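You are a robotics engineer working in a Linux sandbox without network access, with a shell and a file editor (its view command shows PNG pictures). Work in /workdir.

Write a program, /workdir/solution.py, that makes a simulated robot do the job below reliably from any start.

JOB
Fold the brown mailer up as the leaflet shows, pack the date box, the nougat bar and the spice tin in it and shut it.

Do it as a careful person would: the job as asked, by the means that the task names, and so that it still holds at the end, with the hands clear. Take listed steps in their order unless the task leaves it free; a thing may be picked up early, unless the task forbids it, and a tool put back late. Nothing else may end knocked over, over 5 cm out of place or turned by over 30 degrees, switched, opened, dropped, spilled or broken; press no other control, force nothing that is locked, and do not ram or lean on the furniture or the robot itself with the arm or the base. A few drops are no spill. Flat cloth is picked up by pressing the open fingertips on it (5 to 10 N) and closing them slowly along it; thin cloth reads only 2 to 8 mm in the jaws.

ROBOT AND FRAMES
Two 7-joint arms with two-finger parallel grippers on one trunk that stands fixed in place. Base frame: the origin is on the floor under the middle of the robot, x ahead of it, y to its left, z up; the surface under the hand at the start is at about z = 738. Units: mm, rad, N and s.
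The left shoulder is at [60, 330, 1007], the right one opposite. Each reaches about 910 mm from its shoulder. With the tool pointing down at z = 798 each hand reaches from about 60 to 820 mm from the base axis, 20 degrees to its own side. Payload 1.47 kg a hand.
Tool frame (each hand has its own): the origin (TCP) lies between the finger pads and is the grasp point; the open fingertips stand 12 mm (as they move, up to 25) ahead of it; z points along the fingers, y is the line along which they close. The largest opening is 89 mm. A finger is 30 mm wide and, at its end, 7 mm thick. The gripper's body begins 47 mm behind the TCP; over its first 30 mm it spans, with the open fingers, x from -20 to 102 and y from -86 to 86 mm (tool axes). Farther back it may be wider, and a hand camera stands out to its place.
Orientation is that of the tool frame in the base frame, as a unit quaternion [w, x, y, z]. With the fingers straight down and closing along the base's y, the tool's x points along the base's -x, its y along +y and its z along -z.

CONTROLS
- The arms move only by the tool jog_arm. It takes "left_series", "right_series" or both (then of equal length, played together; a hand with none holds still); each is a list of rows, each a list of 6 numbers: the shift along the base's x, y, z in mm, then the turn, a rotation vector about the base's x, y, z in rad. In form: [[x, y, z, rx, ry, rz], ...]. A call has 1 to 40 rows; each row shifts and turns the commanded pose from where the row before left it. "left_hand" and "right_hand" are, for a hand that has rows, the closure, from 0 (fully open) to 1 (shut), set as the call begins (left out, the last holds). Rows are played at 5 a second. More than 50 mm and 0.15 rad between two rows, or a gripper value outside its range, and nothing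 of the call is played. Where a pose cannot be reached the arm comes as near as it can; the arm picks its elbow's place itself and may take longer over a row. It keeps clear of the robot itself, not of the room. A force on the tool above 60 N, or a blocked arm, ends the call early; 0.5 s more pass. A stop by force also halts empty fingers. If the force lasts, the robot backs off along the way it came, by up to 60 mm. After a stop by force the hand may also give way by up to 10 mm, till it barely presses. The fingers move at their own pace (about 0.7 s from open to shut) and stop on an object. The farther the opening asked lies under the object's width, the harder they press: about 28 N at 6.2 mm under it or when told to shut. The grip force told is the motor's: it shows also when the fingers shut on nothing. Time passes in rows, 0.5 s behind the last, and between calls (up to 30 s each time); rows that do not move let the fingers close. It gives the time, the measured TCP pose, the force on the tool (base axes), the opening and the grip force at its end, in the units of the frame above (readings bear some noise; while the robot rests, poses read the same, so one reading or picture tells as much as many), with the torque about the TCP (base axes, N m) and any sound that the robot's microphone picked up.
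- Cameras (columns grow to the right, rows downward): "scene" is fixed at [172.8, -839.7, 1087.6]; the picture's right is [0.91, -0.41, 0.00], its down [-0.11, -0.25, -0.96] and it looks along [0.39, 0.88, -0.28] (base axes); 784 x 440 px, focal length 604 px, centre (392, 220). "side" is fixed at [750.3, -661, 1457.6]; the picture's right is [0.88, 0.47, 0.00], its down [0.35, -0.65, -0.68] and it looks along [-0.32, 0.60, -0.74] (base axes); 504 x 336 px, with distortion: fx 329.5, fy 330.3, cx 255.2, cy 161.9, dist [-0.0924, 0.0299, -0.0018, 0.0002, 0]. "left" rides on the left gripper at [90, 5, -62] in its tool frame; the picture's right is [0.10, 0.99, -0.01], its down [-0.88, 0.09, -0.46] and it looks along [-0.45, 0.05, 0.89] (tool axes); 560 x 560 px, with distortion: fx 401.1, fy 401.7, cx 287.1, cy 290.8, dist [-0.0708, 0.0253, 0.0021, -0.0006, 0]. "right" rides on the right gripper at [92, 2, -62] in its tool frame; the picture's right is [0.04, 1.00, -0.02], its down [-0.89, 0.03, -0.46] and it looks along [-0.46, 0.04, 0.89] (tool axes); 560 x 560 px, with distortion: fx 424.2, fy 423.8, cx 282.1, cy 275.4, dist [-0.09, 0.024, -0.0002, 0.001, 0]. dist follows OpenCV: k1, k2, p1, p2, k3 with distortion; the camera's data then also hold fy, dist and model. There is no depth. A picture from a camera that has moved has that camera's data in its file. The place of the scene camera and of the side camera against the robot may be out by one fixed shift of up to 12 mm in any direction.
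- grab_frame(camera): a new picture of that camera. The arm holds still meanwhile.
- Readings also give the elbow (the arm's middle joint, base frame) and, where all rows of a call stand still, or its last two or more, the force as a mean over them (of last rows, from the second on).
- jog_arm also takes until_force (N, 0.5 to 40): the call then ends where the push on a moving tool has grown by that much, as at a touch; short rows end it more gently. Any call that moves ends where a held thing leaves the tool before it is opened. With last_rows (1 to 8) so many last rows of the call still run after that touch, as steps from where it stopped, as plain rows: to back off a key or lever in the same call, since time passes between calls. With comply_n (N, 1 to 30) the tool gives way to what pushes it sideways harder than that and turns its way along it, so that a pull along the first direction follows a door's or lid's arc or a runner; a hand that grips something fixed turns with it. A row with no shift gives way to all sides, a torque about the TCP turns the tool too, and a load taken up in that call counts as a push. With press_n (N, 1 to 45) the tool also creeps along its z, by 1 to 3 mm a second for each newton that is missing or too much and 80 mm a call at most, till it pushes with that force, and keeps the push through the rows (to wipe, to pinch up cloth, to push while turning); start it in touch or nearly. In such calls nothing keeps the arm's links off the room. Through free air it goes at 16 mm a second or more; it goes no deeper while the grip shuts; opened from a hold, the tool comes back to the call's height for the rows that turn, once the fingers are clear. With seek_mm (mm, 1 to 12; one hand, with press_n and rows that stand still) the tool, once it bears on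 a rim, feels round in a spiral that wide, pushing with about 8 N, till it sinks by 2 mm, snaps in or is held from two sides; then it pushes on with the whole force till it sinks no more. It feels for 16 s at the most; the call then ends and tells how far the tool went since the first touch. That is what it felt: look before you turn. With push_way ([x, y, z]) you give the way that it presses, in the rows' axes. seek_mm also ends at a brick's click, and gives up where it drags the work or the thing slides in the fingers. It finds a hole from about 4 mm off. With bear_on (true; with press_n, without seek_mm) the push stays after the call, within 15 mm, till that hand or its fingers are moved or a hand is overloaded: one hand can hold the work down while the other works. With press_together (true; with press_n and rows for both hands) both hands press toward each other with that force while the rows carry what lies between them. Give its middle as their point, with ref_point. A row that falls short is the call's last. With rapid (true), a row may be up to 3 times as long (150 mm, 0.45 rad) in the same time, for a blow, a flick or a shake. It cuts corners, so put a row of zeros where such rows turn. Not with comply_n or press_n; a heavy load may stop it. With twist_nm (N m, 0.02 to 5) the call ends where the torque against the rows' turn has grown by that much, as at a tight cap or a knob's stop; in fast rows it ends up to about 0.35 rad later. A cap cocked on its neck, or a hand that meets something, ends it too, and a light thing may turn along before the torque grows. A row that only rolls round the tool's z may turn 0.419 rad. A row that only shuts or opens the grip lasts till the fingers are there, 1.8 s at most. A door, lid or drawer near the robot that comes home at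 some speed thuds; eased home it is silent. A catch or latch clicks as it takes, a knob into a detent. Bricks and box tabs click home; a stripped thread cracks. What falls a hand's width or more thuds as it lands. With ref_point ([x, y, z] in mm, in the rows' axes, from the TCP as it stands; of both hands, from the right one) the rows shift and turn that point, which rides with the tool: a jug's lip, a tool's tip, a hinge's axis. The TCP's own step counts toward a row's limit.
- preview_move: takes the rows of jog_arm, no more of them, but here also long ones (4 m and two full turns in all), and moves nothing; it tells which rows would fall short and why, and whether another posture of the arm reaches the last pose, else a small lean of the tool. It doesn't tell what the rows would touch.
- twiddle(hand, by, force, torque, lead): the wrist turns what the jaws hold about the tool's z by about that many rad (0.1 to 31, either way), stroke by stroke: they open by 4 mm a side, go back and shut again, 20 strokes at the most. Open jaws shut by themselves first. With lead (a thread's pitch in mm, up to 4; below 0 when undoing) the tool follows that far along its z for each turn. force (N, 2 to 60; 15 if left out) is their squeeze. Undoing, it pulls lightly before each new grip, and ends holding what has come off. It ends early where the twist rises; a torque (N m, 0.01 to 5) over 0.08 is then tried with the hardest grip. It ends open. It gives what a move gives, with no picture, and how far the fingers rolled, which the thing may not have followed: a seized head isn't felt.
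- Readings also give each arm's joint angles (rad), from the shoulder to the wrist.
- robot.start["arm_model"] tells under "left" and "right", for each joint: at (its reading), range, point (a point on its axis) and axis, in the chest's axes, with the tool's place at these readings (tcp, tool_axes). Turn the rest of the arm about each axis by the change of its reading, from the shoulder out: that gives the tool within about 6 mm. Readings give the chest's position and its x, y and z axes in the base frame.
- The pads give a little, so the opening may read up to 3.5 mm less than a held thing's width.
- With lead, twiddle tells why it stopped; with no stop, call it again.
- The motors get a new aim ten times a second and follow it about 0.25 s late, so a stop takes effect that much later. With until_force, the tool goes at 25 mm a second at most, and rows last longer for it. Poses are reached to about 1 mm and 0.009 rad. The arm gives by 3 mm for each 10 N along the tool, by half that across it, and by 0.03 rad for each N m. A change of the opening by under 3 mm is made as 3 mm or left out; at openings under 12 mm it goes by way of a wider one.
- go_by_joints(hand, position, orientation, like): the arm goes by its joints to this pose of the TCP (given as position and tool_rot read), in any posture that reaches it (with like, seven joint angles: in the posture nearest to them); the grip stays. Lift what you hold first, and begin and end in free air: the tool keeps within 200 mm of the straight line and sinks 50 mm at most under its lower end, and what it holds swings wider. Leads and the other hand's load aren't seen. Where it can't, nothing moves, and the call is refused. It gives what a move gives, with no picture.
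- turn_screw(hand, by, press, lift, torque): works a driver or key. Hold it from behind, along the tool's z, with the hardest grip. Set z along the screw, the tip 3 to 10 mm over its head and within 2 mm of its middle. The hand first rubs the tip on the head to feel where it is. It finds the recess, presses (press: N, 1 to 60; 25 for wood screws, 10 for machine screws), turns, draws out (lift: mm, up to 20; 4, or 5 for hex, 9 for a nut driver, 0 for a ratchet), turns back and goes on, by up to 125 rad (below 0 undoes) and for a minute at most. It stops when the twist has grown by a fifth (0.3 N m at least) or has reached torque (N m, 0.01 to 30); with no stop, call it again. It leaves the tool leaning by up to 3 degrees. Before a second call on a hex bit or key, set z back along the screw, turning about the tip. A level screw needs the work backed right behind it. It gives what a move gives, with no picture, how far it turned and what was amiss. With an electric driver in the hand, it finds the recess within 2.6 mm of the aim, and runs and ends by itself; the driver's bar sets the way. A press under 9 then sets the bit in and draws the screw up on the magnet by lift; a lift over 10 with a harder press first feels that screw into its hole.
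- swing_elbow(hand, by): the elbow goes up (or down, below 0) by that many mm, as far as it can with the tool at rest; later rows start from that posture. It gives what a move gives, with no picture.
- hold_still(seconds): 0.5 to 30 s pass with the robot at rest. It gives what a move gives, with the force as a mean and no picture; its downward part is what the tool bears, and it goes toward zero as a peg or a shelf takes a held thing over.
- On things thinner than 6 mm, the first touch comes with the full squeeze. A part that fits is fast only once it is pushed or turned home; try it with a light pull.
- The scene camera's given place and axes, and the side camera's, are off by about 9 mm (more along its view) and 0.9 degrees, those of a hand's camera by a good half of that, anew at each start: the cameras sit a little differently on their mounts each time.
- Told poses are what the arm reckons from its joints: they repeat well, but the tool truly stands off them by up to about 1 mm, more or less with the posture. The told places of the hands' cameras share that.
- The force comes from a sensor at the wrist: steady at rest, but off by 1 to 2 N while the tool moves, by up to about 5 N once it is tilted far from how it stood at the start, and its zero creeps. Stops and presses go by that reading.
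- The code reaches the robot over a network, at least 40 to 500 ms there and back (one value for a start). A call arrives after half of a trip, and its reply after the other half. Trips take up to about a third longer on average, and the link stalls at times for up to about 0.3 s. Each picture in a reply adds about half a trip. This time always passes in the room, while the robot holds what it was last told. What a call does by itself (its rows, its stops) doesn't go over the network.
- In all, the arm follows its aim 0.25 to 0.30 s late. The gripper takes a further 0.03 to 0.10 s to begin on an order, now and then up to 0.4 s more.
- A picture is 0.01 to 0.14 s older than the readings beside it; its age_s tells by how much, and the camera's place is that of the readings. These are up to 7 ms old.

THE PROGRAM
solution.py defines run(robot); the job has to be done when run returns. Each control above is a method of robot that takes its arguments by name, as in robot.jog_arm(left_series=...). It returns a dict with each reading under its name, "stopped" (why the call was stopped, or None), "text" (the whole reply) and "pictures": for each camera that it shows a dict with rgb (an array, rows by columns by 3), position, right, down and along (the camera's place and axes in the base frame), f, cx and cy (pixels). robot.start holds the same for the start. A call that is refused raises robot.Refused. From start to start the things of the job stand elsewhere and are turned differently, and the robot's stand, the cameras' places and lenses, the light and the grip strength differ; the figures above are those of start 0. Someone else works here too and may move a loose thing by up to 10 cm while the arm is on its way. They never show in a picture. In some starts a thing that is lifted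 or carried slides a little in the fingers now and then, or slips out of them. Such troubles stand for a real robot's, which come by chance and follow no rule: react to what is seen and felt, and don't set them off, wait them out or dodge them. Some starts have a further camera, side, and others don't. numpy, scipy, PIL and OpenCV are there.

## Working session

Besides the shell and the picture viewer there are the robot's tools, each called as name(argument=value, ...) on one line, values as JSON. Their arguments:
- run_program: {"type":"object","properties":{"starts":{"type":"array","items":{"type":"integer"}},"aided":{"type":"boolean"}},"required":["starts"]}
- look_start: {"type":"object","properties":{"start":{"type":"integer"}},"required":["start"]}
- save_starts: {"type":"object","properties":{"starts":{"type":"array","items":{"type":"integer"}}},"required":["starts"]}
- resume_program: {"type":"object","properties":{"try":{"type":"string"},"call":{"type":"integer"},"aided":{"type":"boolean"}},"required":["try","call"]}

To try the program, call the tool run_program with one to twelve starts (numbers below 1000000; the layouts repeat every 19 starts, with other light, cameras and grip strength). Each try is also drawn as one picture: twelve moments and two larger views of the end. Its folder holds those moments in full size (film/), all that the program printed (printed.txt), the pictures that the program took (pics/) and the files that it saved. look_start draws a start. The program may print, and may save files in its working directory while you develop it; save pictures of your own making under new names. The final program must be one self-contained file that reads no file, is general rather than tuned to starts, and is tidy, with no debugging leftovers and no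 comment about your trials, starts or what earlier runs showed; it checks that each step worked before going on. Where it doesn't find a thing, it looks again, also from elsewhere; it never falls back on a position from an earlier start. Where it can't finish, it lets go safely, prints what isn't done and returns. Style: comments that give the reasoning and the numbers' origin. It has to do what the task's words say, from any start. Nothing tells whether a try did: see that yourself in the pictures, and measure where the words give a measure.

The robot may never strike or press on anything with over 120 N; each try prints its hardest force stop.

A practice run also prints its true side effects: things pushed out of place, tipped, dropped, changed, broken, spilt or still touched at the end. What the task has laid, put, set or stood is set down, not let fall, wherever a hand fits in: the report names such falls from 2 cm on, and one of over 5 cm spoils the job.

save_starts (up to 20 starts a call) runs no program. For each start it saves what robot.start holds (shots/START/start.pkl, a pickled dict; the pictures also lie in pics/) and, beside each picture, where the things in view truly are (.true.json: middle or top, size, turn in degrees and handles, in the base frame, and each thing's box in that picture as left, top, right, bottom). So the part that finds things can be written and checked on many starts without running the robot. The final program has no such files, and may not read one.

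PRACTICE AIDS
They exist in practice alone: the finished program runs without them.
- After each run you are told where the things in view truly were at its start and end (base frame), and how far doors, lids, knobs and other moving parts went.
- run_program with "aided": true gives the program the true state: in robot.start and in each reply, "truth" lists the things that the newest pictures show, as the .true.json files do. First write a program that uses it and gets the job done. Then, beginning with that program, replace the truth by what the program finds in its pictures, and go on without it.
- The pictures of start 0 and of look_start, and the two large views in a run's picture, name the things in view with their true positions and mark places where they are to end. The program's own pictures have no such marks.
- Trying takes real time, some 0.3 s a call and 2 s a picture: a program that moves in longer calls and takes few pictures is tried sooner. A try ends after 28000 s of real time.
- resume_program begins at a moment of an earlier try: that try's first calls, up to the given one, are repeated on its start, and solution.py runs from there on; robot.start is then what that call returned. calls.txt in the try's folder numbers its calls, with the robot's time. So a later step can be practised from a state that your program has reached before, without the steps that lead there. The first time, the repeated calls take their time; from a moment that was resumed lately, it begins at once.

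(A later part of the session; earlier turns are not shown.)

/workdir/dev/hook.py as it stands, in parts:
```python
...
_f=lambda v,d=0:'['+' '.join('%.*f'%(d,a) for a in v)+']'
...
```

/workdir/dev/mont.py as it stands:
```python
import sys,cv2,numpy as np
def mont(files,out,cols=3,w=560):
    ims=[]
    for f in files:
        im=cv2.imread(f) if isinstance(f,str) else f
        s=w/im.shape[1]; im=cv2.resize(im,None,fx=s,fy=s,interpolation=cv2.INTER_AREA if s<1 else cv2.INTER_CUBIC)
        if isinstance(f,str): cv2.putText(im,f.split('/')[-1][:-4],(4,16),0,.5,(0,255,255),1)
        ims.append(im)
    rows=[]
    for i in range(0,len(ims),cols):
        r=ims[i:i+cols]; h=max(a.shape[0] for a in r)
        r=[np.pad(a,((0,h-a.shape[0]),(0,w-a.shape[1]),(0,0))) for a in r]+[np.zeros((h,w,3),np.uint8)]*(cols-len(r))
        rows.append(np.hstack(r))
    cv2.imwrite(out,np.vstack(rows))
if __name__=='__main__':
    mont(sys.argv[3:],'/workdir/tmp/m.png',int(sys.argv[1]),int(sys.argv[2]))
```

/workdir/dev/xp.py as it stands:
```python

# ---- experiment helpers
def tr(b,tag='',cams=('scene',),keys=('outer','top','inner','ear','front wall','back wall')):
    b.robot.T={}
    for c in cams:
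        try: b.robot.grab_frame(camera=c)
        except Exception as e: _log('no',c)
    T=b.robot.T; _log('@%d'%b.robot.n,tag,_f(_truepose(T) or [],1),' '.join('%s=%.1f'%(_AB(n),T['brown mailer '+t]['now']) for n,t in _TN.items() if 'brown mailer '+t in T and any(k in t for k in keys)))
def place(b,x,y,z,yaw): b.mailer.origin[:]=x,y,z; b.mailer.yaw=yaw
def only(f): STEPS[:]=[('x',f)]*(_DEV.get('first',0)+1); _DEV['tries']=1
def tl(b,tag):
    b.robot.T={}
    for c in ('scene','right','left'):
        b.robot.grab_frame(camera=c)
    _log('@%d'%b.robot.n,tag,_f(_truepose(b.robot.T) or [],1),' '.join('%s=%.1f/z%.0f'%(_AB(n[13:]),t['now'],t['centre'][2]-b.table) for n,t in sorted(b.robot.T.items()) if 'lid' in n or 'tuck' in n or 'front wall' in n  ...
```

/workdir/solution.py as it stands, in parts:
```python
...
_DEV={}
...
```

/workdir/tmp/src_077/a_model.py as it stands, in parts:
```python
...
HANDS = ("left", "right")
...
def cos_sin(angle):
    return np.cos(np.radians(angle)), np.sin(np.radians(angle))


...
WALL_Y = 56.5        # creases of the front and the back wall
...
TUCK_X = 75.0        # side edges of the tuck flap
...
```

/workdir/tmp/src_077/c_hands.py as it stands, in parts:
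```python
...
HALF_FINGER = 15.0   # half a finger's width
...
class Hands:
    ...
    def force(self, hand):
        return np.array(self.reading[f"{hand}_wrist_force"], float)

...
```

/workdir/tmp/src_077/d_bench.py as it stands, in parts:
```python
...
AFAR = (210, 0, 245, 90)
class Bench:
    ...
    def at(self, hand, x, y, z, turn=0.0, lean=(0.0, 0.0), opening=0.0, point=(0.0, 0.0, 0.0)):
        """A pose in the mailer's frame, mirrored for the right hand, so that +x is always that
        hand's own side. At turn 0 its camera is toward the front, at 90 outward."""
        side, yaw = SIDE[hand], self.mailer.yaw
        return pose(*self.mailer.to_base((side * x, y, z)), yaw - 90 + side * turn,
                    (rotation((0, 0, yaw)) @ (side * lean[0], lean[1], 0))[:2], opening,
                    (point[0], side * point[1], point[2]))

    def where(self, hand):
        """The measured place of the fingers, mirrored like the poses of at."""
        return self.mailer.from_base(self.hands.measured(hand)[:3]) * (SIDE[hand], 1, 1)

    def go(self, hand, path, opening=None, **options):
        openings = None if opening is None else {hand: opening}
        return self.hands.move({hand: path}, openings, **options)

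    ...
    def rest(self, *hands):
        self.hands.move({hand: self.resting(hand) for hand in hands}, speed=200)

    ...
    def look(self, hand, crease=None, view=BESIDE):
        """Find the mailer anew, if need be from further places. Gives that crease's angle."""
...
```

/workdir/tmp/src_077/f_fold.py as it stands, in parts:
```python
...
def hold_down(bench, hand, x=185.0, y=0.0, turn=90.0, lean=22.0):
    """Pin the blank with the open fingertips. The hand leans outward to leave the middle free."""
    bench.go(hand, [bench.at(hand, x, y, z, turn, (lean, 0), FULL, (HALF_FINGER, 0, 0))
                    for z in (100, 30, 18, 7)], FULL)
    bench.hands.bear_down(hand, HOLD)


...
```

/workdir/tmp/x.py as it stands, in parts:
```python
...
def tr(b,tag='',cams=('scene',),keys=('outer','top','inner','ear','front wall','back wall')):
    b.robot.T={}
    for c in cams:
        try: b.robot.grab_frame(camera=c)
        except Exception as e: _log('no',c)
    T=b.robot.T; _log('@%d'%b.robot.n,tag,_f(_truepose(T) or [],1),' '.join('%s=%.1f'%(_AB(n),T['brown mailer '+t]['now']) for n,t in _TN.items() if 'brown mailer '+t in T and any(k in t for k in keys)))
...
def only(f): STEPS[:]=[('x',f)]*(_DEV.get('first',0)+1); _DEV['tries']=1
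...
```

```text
truly, at the end (base frame, mm): brown mailer middle [508.0, 13.0, 745.0], turned 89.0 degrees; date box middle [482.0, 14.0, 755.0], turned -91.0 degrees; brown mailer inside top [504.0, 13.0, 746.0], turned 89.0 degrees; nougat bar middle [526.0, -6.0, 755.0], turned -92.0 degrees; spice tin middle [497.0, 13.0, 773.0], turned 101.0 degrees; brown mailer right wall top middle [510.0, 100.0, 803.0], turned to 90.1 degrees (shut 90.0, open 0.0); brown mailer left wall top middle [507.0, -75.0, 803.0], turned to 89.0 degrees (shut 90.0, open 0.0); brown mailer left front ear middle [539.0, -75.0, 773.0], turned to 89.5 degrees (shut 90.0, open 0.0); brown mailer right front ear middle [542.0, 100.0, 773.0], turned to 89.5 degrees (shut 90.0, open 0.0); brown mailer right outer wall middle [510.0, 104.0, 774.0], turned to 89.5 degrees (shut 90.0, open 0.0); brown mailer left outer wall middle [507.0, -78.0, 774.0], turned to 89.5 degrees (shut 90.0, open 0.0); brown mailer right inner wall middle [510.0, 97.0, 774.0], turned to 89.2 degrees (shut 90.0, open 0.0); brown mailer right lid wing middle [509.0, 92.0, 779.0], turned to 91.0 degrees (shut 90.0, open 0.0); brown mailer left inner wall middle [507.0, -71.0, 775.0], turned to 90.2 degrees (shut 90.0, open 0.0); brown mailer left lid wing middle [506.0, -66.0, 779.0], turned to 92.7 degrees (shut 90.0, open 0.0); brown mailer right back ear middle [479.0, 101.0, 772.0], turned to 89.5 degrees (shut 90.0, open 0.0)
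truly, parts that move: brown mailer front wall turns from 90 (shut) to 0 (open) degrees: 0 at the start, 0 to 125.5 on the way, 89.3 at the end; brown mailer right front ear turns from 90 (shut) to 0 (open) degrees: -0 at the start, -0.7 to 153 on the way, 89.5 at the end; brown mailer right outer wall turns from 90 (shut) to 0 (open) degrees: -0 at the start, -0.3 to 90.4 on the way, 89.5 at the end; brown mailer left front ear turns from 90 (shut) to 0 (open) degrees: -0 at the start, -0.9 to 154 on the way, 89.5 at the end; brown mailer right lid wing turns from 90 (shut) to 0 (open) degrees: 0 at the start, 0 to 153.2 on the way, 91 at the end; brown mailer right wall top turns from 90 (shut) to 0 (open) degrees: 0 at the start, -0.3 to 98.4 on the way, 90.1 at the end; brown mailer right back ear turns from 90 (shut) to 0 (open) degrees: 0 at the start, 0 to 149.5 on the way, 89.5 at the end; brown mailer right inner wall turns from 90 (shut) to 0 (open) degrees: 0 at the start, 0 to 109.1 on the way, 89.2 at the end
The mailer is folded, packed and shut.

start 58: the program ran to its end; ended at 91 s after 60 calls; force stops 0; side effects: none; picture: runs/077_start58/film.png
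truly, at the start (base frame, mm): brown mailer middle [469.0, 206.0, 747.0], turned -30.0 degrees; date box middle [834.0, -16.0, 754.0], turned -46.0 degrees; brown mailer inside top [471.0, 209.0, 748.0], turned -30.0 degrees; nougat bar middle [423.0, 543.0, 754.0], turned 79.0 degrees; spice tin middle [584.0, -13.0, 754.0], turned -34.0 degrees; brown mailer right front ear middle [525.0, 77.0, 747.0], turned to -0.0 degrees (shut 90.0, open 0.0); brown mailer left back ear middle [413.0, 334.0, 747.0], turned to 0.0 degrees (shut 90.0, open 0.0); brown mailer front wall middle [427.0, 132.0, 747.0], turned to 0.0 degrees (shut 90.0, open 0.0); brown mailer left outer wall middle [365.0, 265.0, 747.0], turned to -0.0 degrees (shut 90.0, open 0.0); brown mailer left lid wing middle [465.0, 404.0, 747.0], turned to 0.0 degrees (shut 90.0, open 0.0); brown mailer left wall top middle [337.0, 281.0, 747.0], turned to -0.0 degrees (shut 90.0, open 0.0); brown mailer back wall middle [511.0, 280.0, 747.0], turned to -0.0 degrees (shut 90.0, open 0.0); brown mailer left inner wall middle [309.0, 296.0, 747.0], turned to -0.0 degrees (shut 90.0, open 0.0); brown mailer lid middle [553.0, 353.0, 747.0], turned to -0.0 degrees (shut 90.0, open 0.0); brown mailer right outer wall middle [573.0, 146.0, 747.0], turned to -0.0 degrees (shut 90.0, open 0.0); brown mailer right wall top middle [602.0, 130.0, 747.0], turned to 0.0 degrees (shut 90.0, open 0.0)
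truly, at the end (base frame, mm): brown mailer middle [469.0, 206.0, 747.0], turned -30.0 degrees; date box middle [834.0, -16.0, 754.0], turned -46.0 degrees; brown mailer inside top [471.0, 209.0, 748.0], turned -30.0 degrees; nougat bar middle [423.0, 543.0, 754.0], turned 79.0 degrees; spice tin middle [584.0, -13.0, 754.0], turned -34.0 degrees; brown mailer right lid wing middle [641.0, 304.0, 747.0], turned to 0.0 degrees (shut 90.0, open 0.0); brown mailer lid middle [553.0, 353.0, 747.0], turned to -0.0 degrees (shut 90.0, open 0.0); brown mailer tuck flap middle [592.0, 423.0, 747.0], turned to -0.0 degrees (shut 90.0, open 0.0); mailer leaflet middle [912.0, 320.0, 878.0], turned -80.0 degrees; brown mailer right back ear middle [608.0, 223.0, 747.0], turned to 0.0 degrees (shut 90.0, open 0.0); brown mailer back wall middle [511.0, 280.0, 747.0], turned to -0.0 degrees (shut 90.0, open 0.0); brown mailer left lid wing middle [465.0, 404.0, 747.0], turned to 0.0 degrees (shut 90.0, open 0.0)
truly, parts that move: brown mailer right front ear turns from 90 (shut) to 0 (open) degrees: -0 at the start, -0 to -0 on the way, -0 at the end; brown mailer left back ear turns from 90 (shut) to 0 (open) degrees: 0 at the start, 0 to 0 on the way, 0 at the end; brown mailer front wall turns from 90 (shut) to 0 (open) degrees: 0 at the start, 0 to 0 on the way, 0 at the end; brown mailer left outer wall turns from 90 (shut) to 0 (open) degrees: -0 at the start, -0 to -0 on the way, -0 at the end; brown mailer left lid wing turns from 90 (shut) to 0 (open) degrees: 0 at the start, 0 to 0 on the way, 0 at the end; brown mailer left wall top turns from 90 (shut) to 0 (open) degrees: -0 at the start, -0 to -0 on the way, -0 at the end; brown mailer back wall turns from 90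 (shut) to 0 (open) degrees: -0 at the start, -0 to -0 on the way, -0 at the end; brown mailer left inner wall turns from 90 (shut) to 0 (open) degrees: -0 at the start, -0 to -0 on the way, -0 at the end
Setback while trying to find the things: not found: nougat bar
Setback while trying to find the things: not found: nougat bar
Setback while trying to find the things: not found: nougat bar
Setback while trying to find the things: not found: nougat bar
Not done: find the things; lay the blank out; measure the blank; lift the lid's edge; lift the front wall's edge; fold up the front and the back wall; fold in the right ears; fold in the left ears; raise the left outer wall; fold the right side wall; fold the left side wall; fold the tuck flap and the left wing; fold the right wing and lean the lid back; pack the date box; pack the nougat bar; pack the spice tin; shut the lid

start 59: the program ran to its end; ended at 348 s after 166 calls; force stops 0; side effects: none; picture: runs/077_start59/film.png
truly, at the start (base frame, mm): brown mailer middle [453.0, -156.0, 736.0], turned -68.0 degrees; date box middle [678.0, -286.0, 744.0], turned -138.0 degrees; brown mailer inside top [457.0, -155.0, 738.0], turned -68.0 degrees; nougat bar middle [700.0, 283.0, 743.0], turned 36.0 degrees; spice tin middle [420.0, -398.0, 744.0], turned 11.0 degrees; brown mailer right front ear middle [418.0, -292.0, 736.0], turned to -0.0 degrees (shut 90.0, open 0.0); brown mailer right wall top middle [511.0, -297.0, 736.0], turned to 0.0 degrees (shut 90.0, open 0.0); brown mailer right outer wall middle [499.0, -267.0, 736.0], turned to -0.0 degrees (shut 90.0, open 0.0); brown mailer right inner wall middle [523.0, -327.0, 736.0], turned to 0.0 degrees (shut 90.0,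 open 0.0); brown mailer front wall middle [374.0, -189.0, 736.0], turned to 0.0 degrees (shut 90.0, open 0.0); brown mailer right back ear middle [573.0, -228.0, 736.0], turned to 0.0 degrees (shut 90.0, open 0.0); brown mailer left back ear middle [488.0, -20.0, 736.0], turned to 0.0 degrees (shut 90.0, open 0.0); brown mailer left lid wing middle [572.0, 2.0, 736.0], turned to 0.0 degrees (shut 90.0, open 0.0); brown mailer left inner wall middle [383.0, 14.0, 736.0], turned to 0.0 degrees (shut 90.0, open 0.0); brown mailer left wall top middle [395.0, -15.0, 736.0], turned to 0.0 degrees (shut 90.0, open 0.0); brown mailer back wall middle [532.0, -124.0, 736.0], turned to -0.0 degrees (shut 90.0, open 0.0)
truly, at the end (base frame, mm): brown mailer middle [516.0, 2.0, 748.0], turned 88.0 degrees; date box middle [678.0, -286.0, 744.0], turned -138.0 degrees; brown mailer inside top [512.0, 2.0, 749.0], turned 88.0 degrees; nougat bar middle [700.0, 283.0, 743.0], turned 36.0 degrees; spice tin middle [401.0, -421.0, 744.0], turned -4.0 degrees; brown mailer left inner wall middle [508.0, -182.0, 750.0], turned to 0.0 degrees (shut 90.0, open 0.0); brown mailer right inner wall middle [524.0, 186.0, 750.0], turned to 0.0 degrees (shut 90.0, open 0.0); brown mailer left front ear middle [588.0, -113.0, 777.0], turned to -1.0 degrees (shut 90.0, open 0.0); brown mailer left wall top middle [510.0, -150.0, 749.0], turned to 0.0 degrees (shut 90.0, open 0.0); brown mailer right wall top middle [523.0, 154.0, 749.0], turned to 0.0 degrees (shut 90.0, open 0.0); brown mailer right front ear middle [598.0, 111.0, 777.0], turned to -0.8 degrees (shut 90.0, open 0.0); brown mailer left outer wall middle [511.0, -118.0, 749.0], turned to 1.1 degrees (shut 90.0, open 0.0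); brown mailer right outer wall middle [521.0, 122.0, 749.0], turned to 1.1 degrees (shut 90.0, open 0.0); brown mailer right back ear middle [438.0, 118.0, 736.0], turned to 0.1 degrees (shut 90.0, open 0.0); brown mailer left back ear middle [429.0, -106.0, 736.0], turned to 0.4 degrees (shut 90.0, open 0.0); brown mailer front wall middle [594.0, -1.0, 778.0], turned to 27.5 degrees (shut 90.0, open 0.0)
truly, parts that move: brown mailer right front ear turns from 90 (shut) to 0 (open) degrees: -0 at the start, -0.8 to -0 on the way, -0.8 at the end; brown mailer right wall top turns from 90 (shut) to 0 (open) degrees: 0 at the start, 0 to 0 on the way, 0 at the end; brown mailer right outer wall turns from 90 (shut) to 0 (open) degrees: -0 at the start, -0 to 2.3 on the way, 1.1 at the end; brown mailer right inner wall turns from 90 (shut) to 0 (open) degrees: 0 at the start, 0 to 0 on the way, 0 at the end; brown mailer front wall turns from 90 (shut) to 0 (open) degrees: 0 at the start, 0 to 27.5 on the way, 27.5 at the end; brown mailer right back ear turns from 90 (shut) to 0 (open) degrees: 0 at the start, 0 to 0.1 on the way, 0.1 at the end; brown mailer left back ear turns from 90 (shut) to 0 (open) degrees: 0 at the start, 0 to 0.4 on the way, 0.4 at the end; brown mailer left lid wing turns from 90 (shut) to 0 (open) degrees: 0 at the start, 0 to 0.1 on the way, 0.1 at the end
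Setback while trying to fold up the front and the back wall: the mailer doesn't show as it should
Setback while trying to fold up the front and the back wall: the mailer doesn't show as it should
Setback while trying to fold up the front and the back wall: the mailer doesn't show as it should
Setback while trying to fold up the front and the back wall: the mailer doesn't show as it should
Not done: fold up the front and the back wall; fold in the right ears; fold in the left ears; raise the left outer wall; fold the right side wall; fold the left side wall; fold the tuck flap and the left wing; fold the right wing and lean the lid back; pack the date box; pack the nougat bar; pack the spice tin; shut the lid

start 62: the program ran to its end; ended at 1289 s after 698 calls; force stops 1, the hardest at 60 N; side effects: none; picture: runs/077_start62/film.png
truly, at the start (base frame, mm): brown mailer middle [557.0, -170.0, 741.0], turned 107.0 degrees; date box middle [741.0, 158.0, 749.0], turned 44.0 degrees; brown mailer inside top [554.0, -171.0, 743.0], turned 107.0 degrees; nougat bar middle [605.0, -447.0, 748.0], turned 112.0 degrees; spice tin middle [380.0, -446.0, 749.0], turned -45.0 degrees; brown mailer right wall top middle [512.0, -24.0, 741.0], turned to 0.0 degrees (shut 90.0, open 0.0); brown mailer right inner wall middle [502.0, 6.0, 741.0], turned to 0.0 degrees (shut 90.0, open 0.0); brown mailer right outer wall middle [522.0, -55.0, 741.0], turned to -0.0 degrees (shut 90.0, open 0.0); brown mailer right front ear middle [604.0, -37.0, 741.0], turned to -0.0 degrees (shut 90.0, open 0.0); brown mailer right back ear middle [444.0, -88.0, 741.0], turned to 0.0 degrees (shut 90.0, open 0.0); brown mailer front wall middle [639.0,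 -144.0, 741.0], turned to 0.0 degrees (shut 90.0, open 0.0); brown mailer left lid wing middle [425.0, -317.0, 741.0], turned to 0.0 degrees (shut 90.0, open 0.0); brown mailer back wall middle [476.0, -195.0, 741.0], turned to -0.0 degrees (shut 90.0, open 0.0); brown mailer right lid wing middle [365.0, -124.0, 741.0], turned to 0.0 degrees (shut 90.0, open 0.0); brown mailer left back ear middle [511.0, -302.0, 741.0], turned to 0.0 degrees (shut 90.0, open 0.0); brown mailer left inner wall middle [613.0, -345.0, 741.0], turned to 0.0 degrees (shut 90.0, open 0.0)
truly, at the end (base frame, mm): brown mailer middle [509.0, 18.0, 741.0], turned 87.0 degrees; date box middle [483.0, 14.0, 752.0], turned -93.0 degrees; brown mailer inside top [505.0, 18.0, 743.0], turned 87.0 degrees; nougat bar middle [527.0, 16.0, 751.0], turned 88.0 degrees; spice tin middle [498.0, 18.0, 770.0], turned -17.0 degrees; brown mailer right wall top middle [513.0, 106.0, 799.0], turned to 89.1 degrees (shut 90.0, open 0.0); brown mailer left wall top middle [505.0, -69.0, 799.0], turned to 88.3 degrees (shut 90.0, open 0.0); brown mailer right outer wall middle [513.0, 109.0, 770.0], turned to 89.5 degrees (shut 90.0, open 0.0); brown mailer right front ear middle [545.0, 104.0, 769.0], turned to 89.5 degrees (shut 90.0, open 0.0); brown mailer left front ear middle [537.0, -71.0, 769.0], turned to 89.5 degrees (shut 90.0, open 0.0); brown mailer left outer wall middle [505.0, -73.0, 770.0], turned to 89.5 degrees (shut 90.0, open 0.0); brown mailer right lid wing middle [513.0, 98.0, 776.0], turned to 90.2 degrees (shut 90.0, open 0.0); brown mailer right inner wall middle [513.0, 102.0, 771.0], turned to 90.2 degrees (shut 90.0, open 0.0); brown mailer left inner wall middle [505.0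, -66.0, 771.0], turned to 91.0 degrees (shut 90.0, open 0.0); brown mailer left lid wing middle [505.0, -60.0, 776.0], turned to 92.1 degrees (shut 90.0, open 0.0); brown mailer right back ear middle [482.0, 107.0, 768.0], turned to 89.5 degrees (shut 90.0, open 0.0)
truly, parts that move: brown mailer right wall top turns from 90 (shut) to 0 (open) degrees: 0 at the start, -0.3 to 98 on the way, 89.1 at the end; brown mailer right inner wall turns from 90 (shut) to 0 (open) degrees: 0 at the start, 0 to 108.5 on the way, 90.2 at the end; brown mailer right outer wall turns from 90 (shut) to 0 (open) degrees: -0 at the start, -0.7 to 90.4 on the way, 89.5 at the end; brown mailer right front ear turns from 90 (shut) to 0 (open) degrees: -0 at the start, -0.7 to 153.2 on the way, 89.5 at the end; brown mailer right back ear turns from 90 (shut) to 0 (open) degrees: 0 at the start, 0 to 148.9 on the way, 89.5 at the end; brown mailer front wall turns from 90 (shut) to 0 (open) degrees: 0 at the start, 0 to 126.5 on the way, 89.3 at the end; brown mailer left lid wing turns from 90 (shut) to 0 (open) degrees: 0 at the start, 0 to 155.4 on the way, 92.1 at the end; brown mailer back wall turns from 90 (shut) to 0 (open) degrees: -0 at the start, -0 to 129.5 on the way, 91.1 at the end
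Setback while trying to pack the date box: stopped in row 1 (left hand): the force on the tool passed its limit at 60 N (the readings are from after the stop); the commanded pose is now the measured one
The mailer is folded, packed and shut.

start 64: the program ran to its end; ended at 297 s after 151 calls; force stops 0; side effects: none; picture: runs/077_start64/film.png
truly, at the start (base frame, mm): brown mailer middle [487.0, 98.0, 736.0], turned -167.0 degrees; date box middle [582.0, -391.0, 744.0], turned 117.0 degrees; brown mailer inside top [488.0, 94.0, 738.0], turned -167.0 degrees; nougat bar middle [539.0, 413.0, 743.0], turned -158.0 degrees; spice tin middle [472.0, -254.0, 744.0], turned 109.0 degrees; brown mailer front wall middle [467.0, 181.0, 736.0], turned to 0.0 degrees (shut 90.0, open 0.0); brown mailer right front ear middle [358.0, 155.0, 736.0], turned to -0.0 degrees (shut 90.0, open 0.0); brown mailer right lid wing middle [427.0, -91.0, 736.0], turned to 0.0 degrees (shut 90.0, open 0.0); brown mailer tuck flap middle [544.0, -145.0, 736.0], turned to -0.0 degrees (shut 90.0, open 0.0); brown mailer right outer wall middle [370.0, 71.0, 736.0], turned to -0.0 degrees (shut 90.0, open 0.0); brown mailer lid middle [525.0, -67.0, 736.0], turned to -0.0 degrees (shut 90.0, open 0.0); brown mailer right wall top middle [338.0, 64.0, 736.0], turned to -0.0 degrees (shut 90.0, open 0.0); brown mailer left front ear middle [577.0, 206.0, 736.0], turned to -0.0 degrees (shut 90.0, open 0.0); brown mailer right back ear middle [397.0, -9.0, 736.0], turned to 0.0 degrees (shut 90.0, open 0.0); brown mailer right inner wall middle [307.0, 56.0, 736.0], turned to -0.0 degrees (shut 90.0, open 0.0); brown mailer left outer wall middle [604.0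, 125.0, 736.0], turned to -0.0 degrees (shut 90.0, open 0.0)
truly, at the end (base frame, mm): brown mailer middle [518.0, 8.0, 749.0], turned 88.0 degrees; date box middle [582.0, -391.0, 744.0], turned 117.0 degrees; brown mailer inside top [514.0, 8.0, 750.0], turned 88.0 degrees; nougat bar middle [539.0, 413.0, 743.0], turned -158.0 degrees; spice tin middle [437.0, -320.0, 744.0], turned 108.0 degrees; brown mailer right inner wall middle [523.0, 192.0, 751.0], turned to -0.0 degrees (shut 90.0, open 0.0); brown mailer left inner wall middle [511.0, -176.0, 751.0], turned to 0.0 degrees (shut 90.0, open 0.0); brown mailer left front ear middle [591.0, -106.0, 778.0], turned to -0.8 degrees (shut 90.0, open 0.0); brown mailer right wall top middle [523.0, 161.0, 750.0], turned to 0.0 degrees (shut 90.0, open 0.0); brown mailer left wall top middle [513.0, -144.0, 750.0], turned to 0.0 degrees (shut 90.0, open 0.0); brown mailer right front ear middle [598.0, 118.0, 779.0], turned to 0.1 degrees (shut 90.0, open 0.0); brown mailer left outer wall middle [514.0, -112.0, 749.0], turned to 1.0 degrees (shut 90.0, open 0.0); brown mailer right outer wall middle [522.0, 128.0, 749.0], turned to 1.1 degrees (shut 90.0, open 0.0); brown mailer right back ear middle [439.0, 123.0, 736.0], turned to 0.1 degrees (shut 90.0, open 0.0); brown mailer left back ear middle [431.0, -101.0, 737.0], turned to 0.2 degrees (shut 90.0, open 0.0); brown mailer front wall middle [595.0, 6.0, 779.0], turned to 25.6 degrees (shut 90.0, open 0.0)
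truly, parts that move: brown mailer front wall turns from 90 (shut) to 0 (open) degrees: 0 at the start, 0 to 25.6 on the way, 25.6 at the end; brown mailer right front ear turns from 90 (shut) to 0 (open) degrees: -0 at the start, -0 to 0.7 on the way, 0.1 at the end; brown mailer right lid wing turns from 90 (shut) to 0 (open) degrees: 0 at the start, 0 to 0 on the way, 0 at the end; brown mailer tuck flap turns from 90 (shut) to 0 (open) degrees: -0 at the start, -0.6 to -0 on the way, -0.6 at the end; brown mailer right outer wall turns from 90 (shut) to 0 (open) degrees: -0 at the start, -0 to 2.3 on the way, 1.1 at the end; brown mailer lid turns from 90 (shut) to 0 (open) degrees: -0 at the start, -0.4 to 0.3 on the way, 0 at the end; brown mailer right wall top turns from 90 (shut) to 0 (open) degrees: -0 at the start, -0 to -0 on the way, 0 at the end; brown mailer left front ear turns from 90 (shut) to 0 (open) degrees: -0 at the start, -0.8 to 0.1 on the way, -0.8 at the end
Setback while trying to fold up the front and the back wall: the mailer doesn't show as it should
Setback while trying to fold up the front and the back wall: the mailer doesn't show as it should
Setback while trying to fold up the front and the back wall: the mailer doesn't show as it should
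Setback while trying to fold up the front and the back wall: the mailer doesn't show as it should
Not done: fold up the front and the back wall; fold in the right ears; fold in the left ears; raise the left outer wall; fold the right side wall; fold the left side wall; fold the tuck flap and the left wing; fold the right wing and lean the lid back; pack the date box; pack the nougat bar; pack the spice tin; shut the lid

start 71: the program ran to its end; ended at 1447 s after 699 calls; force stops 0; side effects: none; picture: runs/077_start71/film.png
truly, at the start (base frame, mm): brown mailer middle [456.0, -60.0, 751.0], turned 12.0 degrees; date box middle [467.0, -348.0, 758.0], turned -21.0 degrees; brown mailer inside top [455.0, -56.0, 752.0], turned 12.0 degrees; nougat bar middle [509.0, 308.0, 757.0], turned 8.0 degrees; spice tin middle [317.0, -236.0, 758.0], turned -60.0 degrees; brown mailer front wall middle [474.0, -143.0, 751.0], turned to 0.0 degrees (shut 90.0, open 0.0); brown mailer left front ear middle [364.0, -166.0, 751.0], turned to -0.0 degrees (shut 90.0, open 0.0); brown mailer right front ear middle [584.0, -119.0, 751.0], turned to -0.0 degrees (shut 90.0, open 0.0); brown mailer left outer wall middle [339.0, -85.0, 751.0], turned to -0.0 degrees (shut 90.0, open 0.0); brown mailer right lid wing middle [519.0, 128.0, 751.0], turned to 0.0 degrees (shut 90.0, open 0.0); brown mailer lid middle [421.0, 106.0, 751.0], turned to -0.0 degrees (shut 90.0, open 0.0); brown mailer left wall top middle [307.0, -92.0, 751.0], turned to -0.0 degrees (shut 90.0, open 0.0); brown mailer tuck flap middle [404.0, 184.0, 751.0], turned to -0.0 degrees (shut 90.0, open 0.0); brown mailer left inner wall middle [276.0, -99.0, 751.0], turned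 to -0.0 degrees (shut 90.0, open 0.0); brown mailer back wall middle [438.0, 24.0, 751.0], turned to -0.0 degrees (shut 90.0, open 0.0); brown mailer right back ear middle [548.0, 46.0, 751.0], turned to 0.0 degrees (shut 90.0, open 0.0)
truly, at the end (base frame, mm): brown mailer middle [505.0, 27.0, 751.0], turned 85.0 degrees; date box middle [474.0, 25.0, 761.0], turned -94.0 degrees; brown mailer inside top [501.0, 27.0, 752.0], turned 85.0 degrees; nougat bar middle [525.0, 26.0, 760.0], turned 85.0 degrees; spice tin middle [495.0, 25.0, 779.0], turned -105.0 degrees; brown mailer right wall top middle [513.0, 114.0, 809.0], turned to 89.6 degrees (shut 90.0, open 0.0); brown mailer left wall top middle [498.0, -61.0, 809.0], turned to 89.9 degrees (shut 90.0, open 0.0); brown mailer left front ear middle [530.0, -63.0, 779.0], turned to 89.5 degrees (shut 90.0, open 0.0); brown mailer right outer wall middle [513.0, 117.0, 780.0], turned to 89.5 degrees (shut 90.0, open 0.0); brown mailer right front ear middle [545.0, 111.0, 779.0], turned to 89.5 degrees (shut 90.0, open 0.0); brown mailer left outer wall middle [498.0, -64.0, 780.0], turned to 89.5 degrees (shut 90.0, open 0.0); brown mailer right inner wall middle [512.0, 110.0, 780.0], turned to 89.7 degrees (shut 90.0, open 0.0); brown mailer right lid wing middle [512.0, 106.0, 785.0], turned to 90.4 degrees (shut 90.0, open 0.0); brown mailer left inner wall middle [498.0, -57.0, 780.0], turned to 89.4 degrees (shut 90.0, open 0.0); brown mailer left lid wing middle [498.0, -52.0, 785.0], turned to 92.4 degrees (shut 90.0, open 0.0); brown mailer right back ear middle [482.0, 116.0, 778.0], turned to 89.5 degrees (shut 90.0, open 0.0)
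truly, parts that move: brown mailer front wall turns from 90 (shut) to 0 (open) degrees: 0 at the start, 0 to 126 on the way, 89.3 at the end; brown mailer left front ear turns from 90 (shut) to 0 (open) degrees: -0 at the start, -0.5 to 152.7 on the way, 89.5 at the end; brown mailer right front ear turns from 90 (shut) to 0 (open) degrees: -0 at the start, -1 to 152 on the way, 89.5 at the end; brown mailer left outer wall turns from 90 (shut) to 0 (open) degrees: -0 at the start, -0 to 90 on the way, 89.5 at the end; brown mailer right lid wing turns from 90 (shut) to 0 (open) degrees: 0 at the start, 0 to 152.8 on the way, 90.4 at the end; brown mailer lid turns from 90 (shut) to 0 (open) degrees: -0 at the start, -71 to 91.3 on the way, 91.3 at the end; brown mailer left wall top turns from 90 (shut) to 0 (open) degrees: -0 at the start, -0.3 to 98.8 on the way, 89.9 at the end; brown mailer tuck flap turns from 90 (shut) to 0 (open) degrees: -0 at the start, -0 to 117 on the way, 88.3 at the end
Setback while trying to lift the lid's edge: the back crease isn't bent far enough
Setback while trying to lift the lid's edge: the back crease isn't bent far enough
Setback while trying to pack the spice tin: the good slipped out of the fingers
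Setback while trying to pack the spice tin: the good slipped out of the fingers
The mailer is folded, packed and shut.

start 74: the program ran to its end; ended at 1260 s after 572 calls; force stops 0; side effects: none; picture: runs/077_start74/film.png
truly, at the start (base frame, mm): brown mailer middle [603.0, -1.0, 741.0], turned 118.0 degrees; date box middle [678.0, -285.0, 749.0], turned 113.0 degrees; brown mailer inside top [599.0, -3.0, 743.0], turned 118.0 degrees; nougat bar middle [632.0, 299.0, 748.0], turned -14.0 degrees; spice tin middle [572.0, -286.0, 749.0], turned -118.0 degrees; brown mailer right inner wall middle [515.0, 161.0, 741.0], turned to 0.0 degrees (shut 90.0, open 0.0); brown mailer right wall top middle [530.0, 133.0, 741.0], turned to 0.0 degrees (shut 90.0, open 0.0); brown mailer right back ear middle [475.0, 58.0, 741.0], turned to 0.0 degrees (shut 90.0, open 0.0); brown mailer left lid wing middle [501.0, -170.0, 741.0], turned to 0.0 degrees (shut 90.0, open 0.0); brown mailer right outer wall middle [545.0, 105.0, 741.0], turned to -0.0 degrees (shut 90.0, open 0.0); brown mailer right lid wing middle [405.0, 7.0, 741.0], turned to 0.0 degrees (shut 90.0, open 0.0); brown mailer left back ear middle [582.0, -140.0, 741.0], turned to 0.0 degrees (shut 90.0, open 0.0); brown mailer right front ear middle [623.0, 138.0, 741.0], turned to -0.0 degrees (shut 90.0, open 0.0); brown mailer tuck flap middle [383.0, -120.0, 741.0], turned to -0.0 degrees (shut 90.0, open 0.0); brown mailer lid middle [453.0, -81.0, 741.0], turned to -0.0 degrees (shut 90.0, open 0.0); brown mailer back wall middle [527.0, -42.0, 741.0], turned to -0.0 degrees (shut 90.0, open 0.0)
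truly, at the end (base frame, mm): brown mailer middle [509.0, 17.0, 741.0], turned 89.0 degrees; date box middle [481.0, 14.0, 752.0], turned 90.0 degrees; brown mailer inside top [505.0, 17.0, 743.0], turned 89.0 degrees; nougat bar middle [528.0, 16.0, 751.0], turned -91.0 degrees; spice tin middle [498.0, 18.0, 770.0], turned -117.0 degrees; brown mailer right wall top middle [510.0, 105.0, 799.0], turned to 89.5 degrees (shut 90.0, open 0.0); brown mailer left wall top middle [508.0, -71.0, 799.0], turned to 89.5 degrees (shut 90.0, open 0.0); brown mailer left front ear middle [539.0, -71.0, 769.0], turned to 89.5 degrees (shut 90.0, open 0.0); brown mailer right front ear middle [542.0, 104.0, 769.0], turned to 89.5 degrees (shut 90.0, open 0.0); brown mailer right outer wall middle [510.0, 108.0, 771.0], turned to 89.5 degrees (shut 90.0, open 0.0); brown mailer left outer wall middle [507.0, -74.0, 771.0], turned to 89.5 degrees (shut 90.0, open 0.0); brown mailer right lid wing middle [510.0, 97.0, 776.0], turned to 89.0 degrees (shut 90.0, open 0.0); brown mailer right inner wall middle [510.0, 101.0, 771.0], turned to 89.8 degrees (shut 90.0, open 0.0); brown mailer left lid wing middle [507.0, -63.0, 776.0], turned to 88.9 degrees (shut 90.0, open 0.0); brown mailer left inner wall middle [508.0, -67.0, 771.0], turned to 89.8 degrees (shut 90.0, open 0.0); brown mailer right back ear middle [479.0, 105.0, 769.0], turned to 89.5 degrees (shut 90.0, open 0.0)
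truly, parts that move: brown mailer right inner wall turns from 90 (shut) to 0 (open) degrees: 0 at the start, 0 to 108.8 on the way, 89.8 at the end; brown mailer right wall top turns from 90 (shut) to 0 (open) degrees: 0 at the start, -0.3 to 98.7 on the way, 89.5 at the end; brown mailer right back ear turns from 90 (shut) to 0 (open) degrees: 0 at the start, 0 to 153.4 on the way, 89.5 at the end; brown mailer left lid wing turns from 90 (shut) to 0 (open) degrees: 0 at the start, 0 to 149.9 on the way, 88.9 at the end; brown mailer right outer wall turns from 90 (shut) to 0 (open) degrees: -0 at the start, -0.6 to 90.4 on the way, 89.5 at the end; brown mailer right lid wing turns from 90 (shut) to 0 (open) degrees: 0 at the start, 0 to 149.8 on the way, 89 at the end; brown mailer left back ear turns from 90 (shut) to 0 (open) degrees: 0 at the start, 0 to 150.9 on the way, 89.5 at the end; brown mailer right front ear turns from 90 (shut) to 0 (open) degrees: -0 at the start, -0.7 to 150.9 on the way, 89.5 at the end
The mailer is folded, packed and shut.

start 67: the program ran to its end; ended at 1318 s after 596 calls; force stops 0; side effects: none; picture: runs/077_start67/film.png
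truly, at the start (base frame, mm): brown mailer middle [449.0, -32.0, 744.0], turned 169.0 degrees; date box middle [589.0, -384.0, 751.0], turned 119.0 degrees; brown mailer inside top [448.0, -36.0, 745.0], turned 169.0 degrees; nougat bar middle [487.0, 230.0, 751.0], turned 127.0 degrees; spice tin middle [440.0, -409.0, 752.0], turned -105.0 degrees; brown mailer right front ear middle [356.0, 72.0, 744.0], turned to -0.0 degrees (shut 90.0, open 0.0); brown mailer front wall middle [466.0, 51.0, 744.0], turned to 0.0 degrees (shut 90.0, open 0.0); brown mailer right outer wall middle [331.0, -9.0, 744.0], turned to -0.0 degrees (shut 90.0, open 0.0); brown mailer right wall top middle [300.0, -2.0, 744.0], turned to -0.0 degrees (shut 90.0, open 0.0); brown mailer right inner wall middle [269.0, 4.0, 744.0], turned to -0.0 degrees (shut 90.0, open 0.0); brown mailer tuck flap middle [400.0, -277.0, 744.0], turned to -0.0 degrees (shut 90.0, open 0.0); brown mailer right back ear middle [322.0, -93.0, 744.0], turned to 0.0 degrees (shut 90.0, open 0.0); brown mailer back wall middle [432.0, -116.0, 744.0], turned to -0.0 degrees (shut 90.0, open 0.0); brown mailer left front ear middle [576.0, 28.0, 744.0], turned to -0.0 degrees (shut 90.0, open 0.0); brown mailer left lid wing middle [514.0, -219.0, 744.0], turned to 0.0 degrees (shut 90.0, open 0.0); brown mailer lid middle [415.0, -199.0, 744.0], turned to -0.0 degrees (shut 90.0, open 0.0)
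truly, at the end (base frame, mm): brown mailer middle [505.0, 19.0, 744.0], turned 88.0 degrees; date box middle [476.0, 19.0, 754.0], turned 89.0 degrees; brown mailer inside top [501.0, 20.0, 745.0], turned 88.0 degrees; nougat bar middle [526.0, 19.0, 754.0], turned 88.0 degrees; spice tin middle [493.0, 23.0, 773.0], turned -104.0 degrees; brown mailer right wall top middle [507.0, 107.0, 802.0], turned to 90.6 degrees (shut 90.0, open 0.0); brown mailer left wall top middle [502.0, -68.0, 802.0], turned to 90.1 degrees (shut 90.0, open 0.0); brown mailer right front ear middle [539.0, 106.0, 772.0], turned to 89.5 degrees (shut 90.0, open 0.0); brown mailer right outer wall middle [508.0, 110.0, 773.0], turned to 89.5 degrees (shut 90.0, open 0.0); brown mailer left front ear middle [534.0, -69.0, 772.0], turned to 89.5 degrees (shut 90.0, open 0.0); brown mailer left outer wall middle [502.0, -72.0, 773.0], turned to 89.5 degrees (shut 90.0, open 0.0); brown mailer right lid wing middle [507.0, 99.0, 778.0], turned to 90.5 degrees (shut 90.0, open 0.0); brown mailer right inner wall middle [507.0, 103.0, 773.0], turned to 88.7 degrees (shut 90.0, open 0.0); brown mailer left inner wall middle [502.0, -64.0, 773.0], turned to 89.2 degrees (shut 90.0, open 0.0); brown mailer left lid wing middle [502.0, -59.0, 778.0], turned to 91.5 degrees (shut 90.0, open 0.0); brown mailer right back ear middle [476.0, 108.0, 771.0], turned to 89.5 degrees (shut 90.0, open 0.0)
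truly, parts that move: brown mailer right front ear turns from 90 (shut) to 0 (open) degrees: -0 at the start, -0.8 to 150.8 on the way, 89.5 at the end; brown mailer front wall turns from 90 (shut) to 0 (open) degrees: 0 at the start, 0 to 123.5 on the way, 89.3 at the end; brown mailer right outer wall turns from 90 (shut) to 0 (open) degrees: -0 at the start, -0.7 to 90.5 on the way, 89.5 at the end; brown mailer right wall top turns from 90 (shut) to 0 (open) degrees: -0 at the start, -0.3 to 98.9 on the way, 90.6 at the end; brown mailer right inner wall turns from 90 (shut) to 0 (open) degrees: -0 at the start, -0 to 108.3 on the way, 88.7 at the end; brown mailer tuck flap turns from 90 (shut) to 0 (open) degrees: -0 at the start, -0 to 117.8 on the way, 88.3 at the end; brown mailer right back ear turns from 90 (shut) to 0 (open) degrees: 0 at the start, 0 to 149.6 on the way, 89.5 at the end; brown mailer back wall turns from 90 (shut) to 0 (open) degrees: -0 at the start, -0 to 129.9 on the way, 91.1 at the end
The mailer is folded, packed and shut.
```

```bash
cd /workdir
for s in 57 75 66 59 62 64 71 74 67; do echo "-- $s"; awk '/^== /{on=($2==3||$2==4)} on' runs/077_start$s/log.txt | grep -E "pry_lid:11(30|34)|B=" | sed -E 's/^ *[0-9]+ [^ ]+ t[0-9]+ //; s/sh\[[^]]*\]//; s/w[0-9.]+\/[0-9.]+//g; s/stopped.*/touch/' | cut -c1-100 | awk '/^@/{printf "%s %s; ", $(NF-1),$NF; next}{print}'; echo; done; grep -n "touched = bench.go" solution.py
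```

```text
-- 57
L[16.3 7.4 7.4]F[-3 2 32] R[-98.4 241.1 -5.9]F[0 0 0] 
L[18.8 7.5 6.8]F[-1 2 33] R[-80.6 242.6 -6.4]F[-4 0 0] 
87.8] B=18; 88.1] B=17; F=26 B=13; 
-- 75
L[18.6 4.8 7.6]F[-4 -0 30] R[-99.3 243.1 -4.9]F[0 -0 0] 
L[20.2 5.6 6.9]F[-0 4 32] R[-83.5 244.3 -5.6]F[-7 0 1] 
87.0] B=19; 86.9] B=18; F=29 B=18; F=29 B=18; F=29 B=18; F=29 B=18; 
-- 66
L[16.8 6.5 7.2]F[-4 0 31] R[-99.0 241.4 -6.3]F[0 0 0] 
L[18.3 7.1 6.8]F[-1 0 30] R[-82.4 242.8 -7.1]F[-5 1 1] 
88.4] B=18; 88.4] B=18; F=31 B=12; 
-- 59
L[16.4 3.9 6.8]F[-4 1 31] R[-97.8 243.8 -4.4]F[-0 0 0] 
L[18.2 5.1 6.5]F[-2 3 32] R[-82.8 245.5 -6.3]F[-7 1 1] 
87.9] B=19; 87.8] B=19; F=34 B=13; 
-- 62
L[16.7 8.6 7.1]F[-5 3 31] R[-100.4 241.9 -0.4]F[-1 -0 0] touch
L[18.2 9.3 6.8]F[-2 4 32] R[-82.9 242.3 -2.1]F[-7 2 1] 
87.6] B=18; 87.5] B=17; F=32 B=11; 
-- 64
L[16.4 4.6 7.4]F[-5 -1 29] R[-97.8 244.7 -5.0]F[0 0 0] 
L[18.9 5.4 6.7]F[0 2 32] R[-80.7 246.5 -6.2]F[-5 1 0] 
88.1] B=18; 88.6] B=17; F=32 B=11; 
-- 71
L[18.1 8.6 6.6]F[-4 2 31] R[-99.3 241.1 -0.0]F[0 0 0] touch
L[20.0 8.7 6.4]F[-2 1 31] R[-82.6 242.7 0.1]F[-9 1 7] 
L[17.6 5.8 6.8]F[-3 0 32] R[-98.8 243.1 -0.1]F[0 0 0] touch
L[19.4 6.0 6.2]F[-1 2 32] R[-82.2 241.5 -0.0]F[-10 0 8] 
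85.1] B=10; 85.1] B=10; 85.2] B=10; L[17.1 4.5 7.0]F[-4 1 31] R[-99.0 239.3 -0.0]F[0 0 0] touch
L[18.7 5.2 6.5]F[-1 2 32] R[-81.6 243.0 0.2]F[-10 1 8] 
83.8] B=19; 83.7] B=19; F=30 B=13; 
-- 74
L[17.4 7.4 7.1]F[-3 1 31] R[-99.4 242.4 -7.3]F[-0 -0 0] 
L[19.9 7.3 6.8]F[-0 2 32] R[-81.3 242.8 -7.6]F[-4 1 0] 
89.0] B=17; 89.7] B=17; F=24 B=12; 
-- 67
L[16.5 6.7 7.5]F[-4 -0 30] R[-99.1 240.9 -0.1]F[0 0 1] touch
L[18.0 7.6 6.8]F[-1 1 30] R[-82.2 241.9 -0.0]F[-8 1 7] 
87.7] B=15; 87.7] B=15; F=26 B=12; 
1130:    touched = bench.go(hand, finger(-9, 0, -6), speed=15, until_force=3)
```

```bash
cd /workdir; dev/st 077_start62 13 0 170 | grep -B9 -A3 "passed its" | head -20; sed -n '/^def find_good/,/^def [a-z_]*(.*$/p' src/*.py | head -70; grep -n "^def \|^class " src/b_vision.py src/e_goods.py
```

```text
 545 put_in:1595 t1033 L[-3.3 -2.7 39.2]F[-1 1 -0]w45.5/2.5 
 546 put_down:845 t1035 L[-3.6 -3.4 9.5]F[0 2 3]w45.5/3.7 
 547 put_down:848/grip t1036 L[-3.5 -3.1 8.8]F[-0 1 1]w49.7/0 
 548 put_down:849 t1039 L[-3.6 -3.4 32.8]F[-0 1 1]w49.7/0 
 549 put_in:1598 t1041 L[19.1 -30.0 199.4]F[-0 1 0]w49.7/0 
 550 put_in:1599/rest t1044 R[-226.8 -54.9 161.1]F[0 -0 -0]w88.8/0 
 551 seen_in_box:1534/look t1047 L[38.9 -0.1 257.0]F[-0 1 1]w88.8/0 
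@552 look [508.9 19.2 739.5 87.1]  sh[0.71 0.71] F=89 B=89 L=-38 T=58 LW=92 RW=94
 554 push_back:1552 t1052 L[-1.3 -36.7 29.8]F[-1 0 1]w0.0/23 
 555 push_back:1553 t1054 L[-0.8 -36.2 15.4]F[-0 1 1]w0.0/0.1 stopped in row 1 (left hand): the force on the tool passed its limit at 60 N (the readings are from after th
## Setback while trying to pack the date box: stopped in row 1 (left hand): the force on the tool passed its limit at 60 N (the readings are from after the stop); the com
 556 ease_off:581 t1056 L[-1.9 -37.6 16.3]F[-1 2 4]w17.7/0.1 
 557 free:712/lift t1057 L[-1.2 -36.5 104.9]F[-0 1 1]w17.9/0 
 558 let_go:727 t1061 L[231.8 -30.2 148.7]F[-0 1 1]w17.9/0 R[-226.8 -51.7 161.4]F[0 -0 -0]w88.8/0.1 
def find_good(name, pictures, floor):
    """The patch that has that good's size best, if it lies on the table at the level floor."""
    best, best_error = None, 1.0
    for picture in pictures:
        for hull, doubt in patches(picture, name):
            # The patch shows the top and some sides. What it covers both at the level of the
            # top and at that of the foot is the footprint.
            foot, top = (picture.onto(hull, z).astype(np.float32)
                         for z in (floor + 1, floor + GOODS_HEIGHT))
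            area, footprint = cv2.intersectConvexConvex(foot, top)
            if area < 500:
                continue
            centre, (length, width), yaw = cv2.minAreaRect(footprint)
            if length < width:
                length, width, yaw = width, length, yaw + 90
            slant = np.linalg.norm(centre - picture.eye[:2]) / (picture.eye[2] - floor)
            error = (abs(length / GOODS[name][0] - 1) / 0.35 + abs(width / GOODS[name][1] - 1) / 0.6
                     + 0.2 * slant + doubt)
            round_it = np.c_[centre + (length / 2 + 12) * np.c_[cos_sin(np.arange(0, 360, 10))],
                             np.full(36, floor)]
            on_table = np.mean(picture.sample(picture.foreign, round_it) < 0.5) > 0.3
            if error < best_error and on_table:
                best, best_error = Good(np.array(centre), yaw, length, width), error
    return best

# ---------------------------------------------------------------------------------------------
# Moving

SHOULDER = {"left": np.array([60.0, 330, 1007]), "right": np.array([60.0, -330, 1007])}
FULL = 88.7          # the largest opening
HALF_FINGER = 15.0   # half a finger's width
PAD = 6.5            # a fingertip's thickness; from 8 mm behind the tip on it is twice that
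OUT_OF_REACH = "a pose is out of reach"


def tip_reach(opening):
src/b_vision.py:13:class Picture:
src/b_vision.py:77:def contrast(picture, points, outward):
src/b_vision.py:84:def search_mailer(mailer, pictures, reach, swing):
src/b_vision.py:104:def find_edges(picture, edge, reach):
src/b_vision.py:122:def fit_mailer(mailer, pictures, creases=(), mounts=(), tolerance=1.5):
src/b_vision.py:167:def shadow(mailer, picture):
src/b_vision.py:177:def scan_crease(mailer, picture, name):
src/b_vision.py:192:def patches(picture, name):
src/b_vision.py:207:def find_good(name, pictures, floor):
src/e_goods.py:10:def outline(good, margin=0.0):
src/e_goods.py:17:def choose_grip(bench, name):
src/e_goods.py:43:def holds(bench, hand):
src/e_goods.py:48:def close_gently(bench, hand, name):
src/e_goods.py:63:def look_closely(bench, hand, name, above):
src/e_goods.py:73:def take_hold(bench, name):
src/e_goods.py:108:def carry(bench, hand, path, speed):
src/e_goods.py:114:def put_down(bench, hand, place, highest, play=9.0):
src/e_goods.py:125:def picked_up(bench, name):
src/e_goods.py:155:def covered(polygons):
src/e_goods.py:163:def distance(cells, places):
src/e_goods.py:169:def route(mailer):
src/e_goods.py:181:def swept(mailer):
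src/e_goods.py:189:def free_place(bench, name, hand):
src/e_goods.py:210:def set_aside(bench, name):
src/e_goods.py:225:def aside(bench, hand):
src/e_goods.py:230:def in_nook(mailer, nook, turn=0, gap=0.0, z=0.0):
src/e_goods.py:237:def next_stroke(mailer):
src/e_goods.py:258:def half_turns(hand, nook, stages):
src/e_goods.py:270:def slide_blank(bench):
src/e_goods.py:298:def feel_height(bench):
src/e_goods.py:312:def calibrate(bench):
src/e_goods.py:326:def find_things(bench):
src/e_goods.py:336:def lay_out(bench):
```

```bash
cd /workdir; cat > tmp/x1.py <<'E'
def x(b):
    _DEV['fd']=1
    hand='right'
    b.rest(*HANDS)
    b.look(hand, view=AFAR)
    hold_down(b,'left',x=30)
    for into,extra,rate,dz in ((11,3,5,-0.8),(7,2,5,-0.8),(5,2,5,-0.8),(7,2,5,0),(7,2,5,-4),(11,0,5,-0.8),(7,6,5,-0.8),(7,2,0,-0.8),(11,3,0,-0.8),(11,3,5,-0.8)):
        b.look(hand)
        def finger(i, angle, low):
            c, s = cos_sin(angle)
            return b.at(hand, TUCK_X - i, WALL_Y + 185 * c, low + 185 * s, -90,(min(rate * angle, 35), 0), point=(HALF_FINGER, 0, 0))
        b.go(hand, [b.at(hand, 200, 100, 120, -20)] + [finger(-9, 0, z) for z in (60, 8)], 0)
        b.go(hand, finger(-9, 0, -6), speed=15, until_force=3)
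        low = b.where(hand)[2] + dz
        b.go(hand, [finger(-7, 0, low), finger(into, 0, low)], speed=15)
        f0=_f(b.hands.force(hand),1)
        b.go(hand, [finger(into + min(a / 6, 1)*extra, a, low) for a in (*range(1, 8), 10, 13)])
        tr(b,'RES %s f0 %s f1 %s'%((into,extra,rate,dz),f0,_f(b.hands.force(hand),1)),keys=('back wall',))
        b.go(hand,[finger(-20,11,low),finger(-50,20,low)])
only(x)
E
cat dev/xp.py tmp/x1.py > tmp/x.py; dev/mk first=3 run=077_start71 extra=tmp/x.py; python dev/pl.py 077_start58 4 320 2>&1 | tail -2
```

```text
resume at call 75
```

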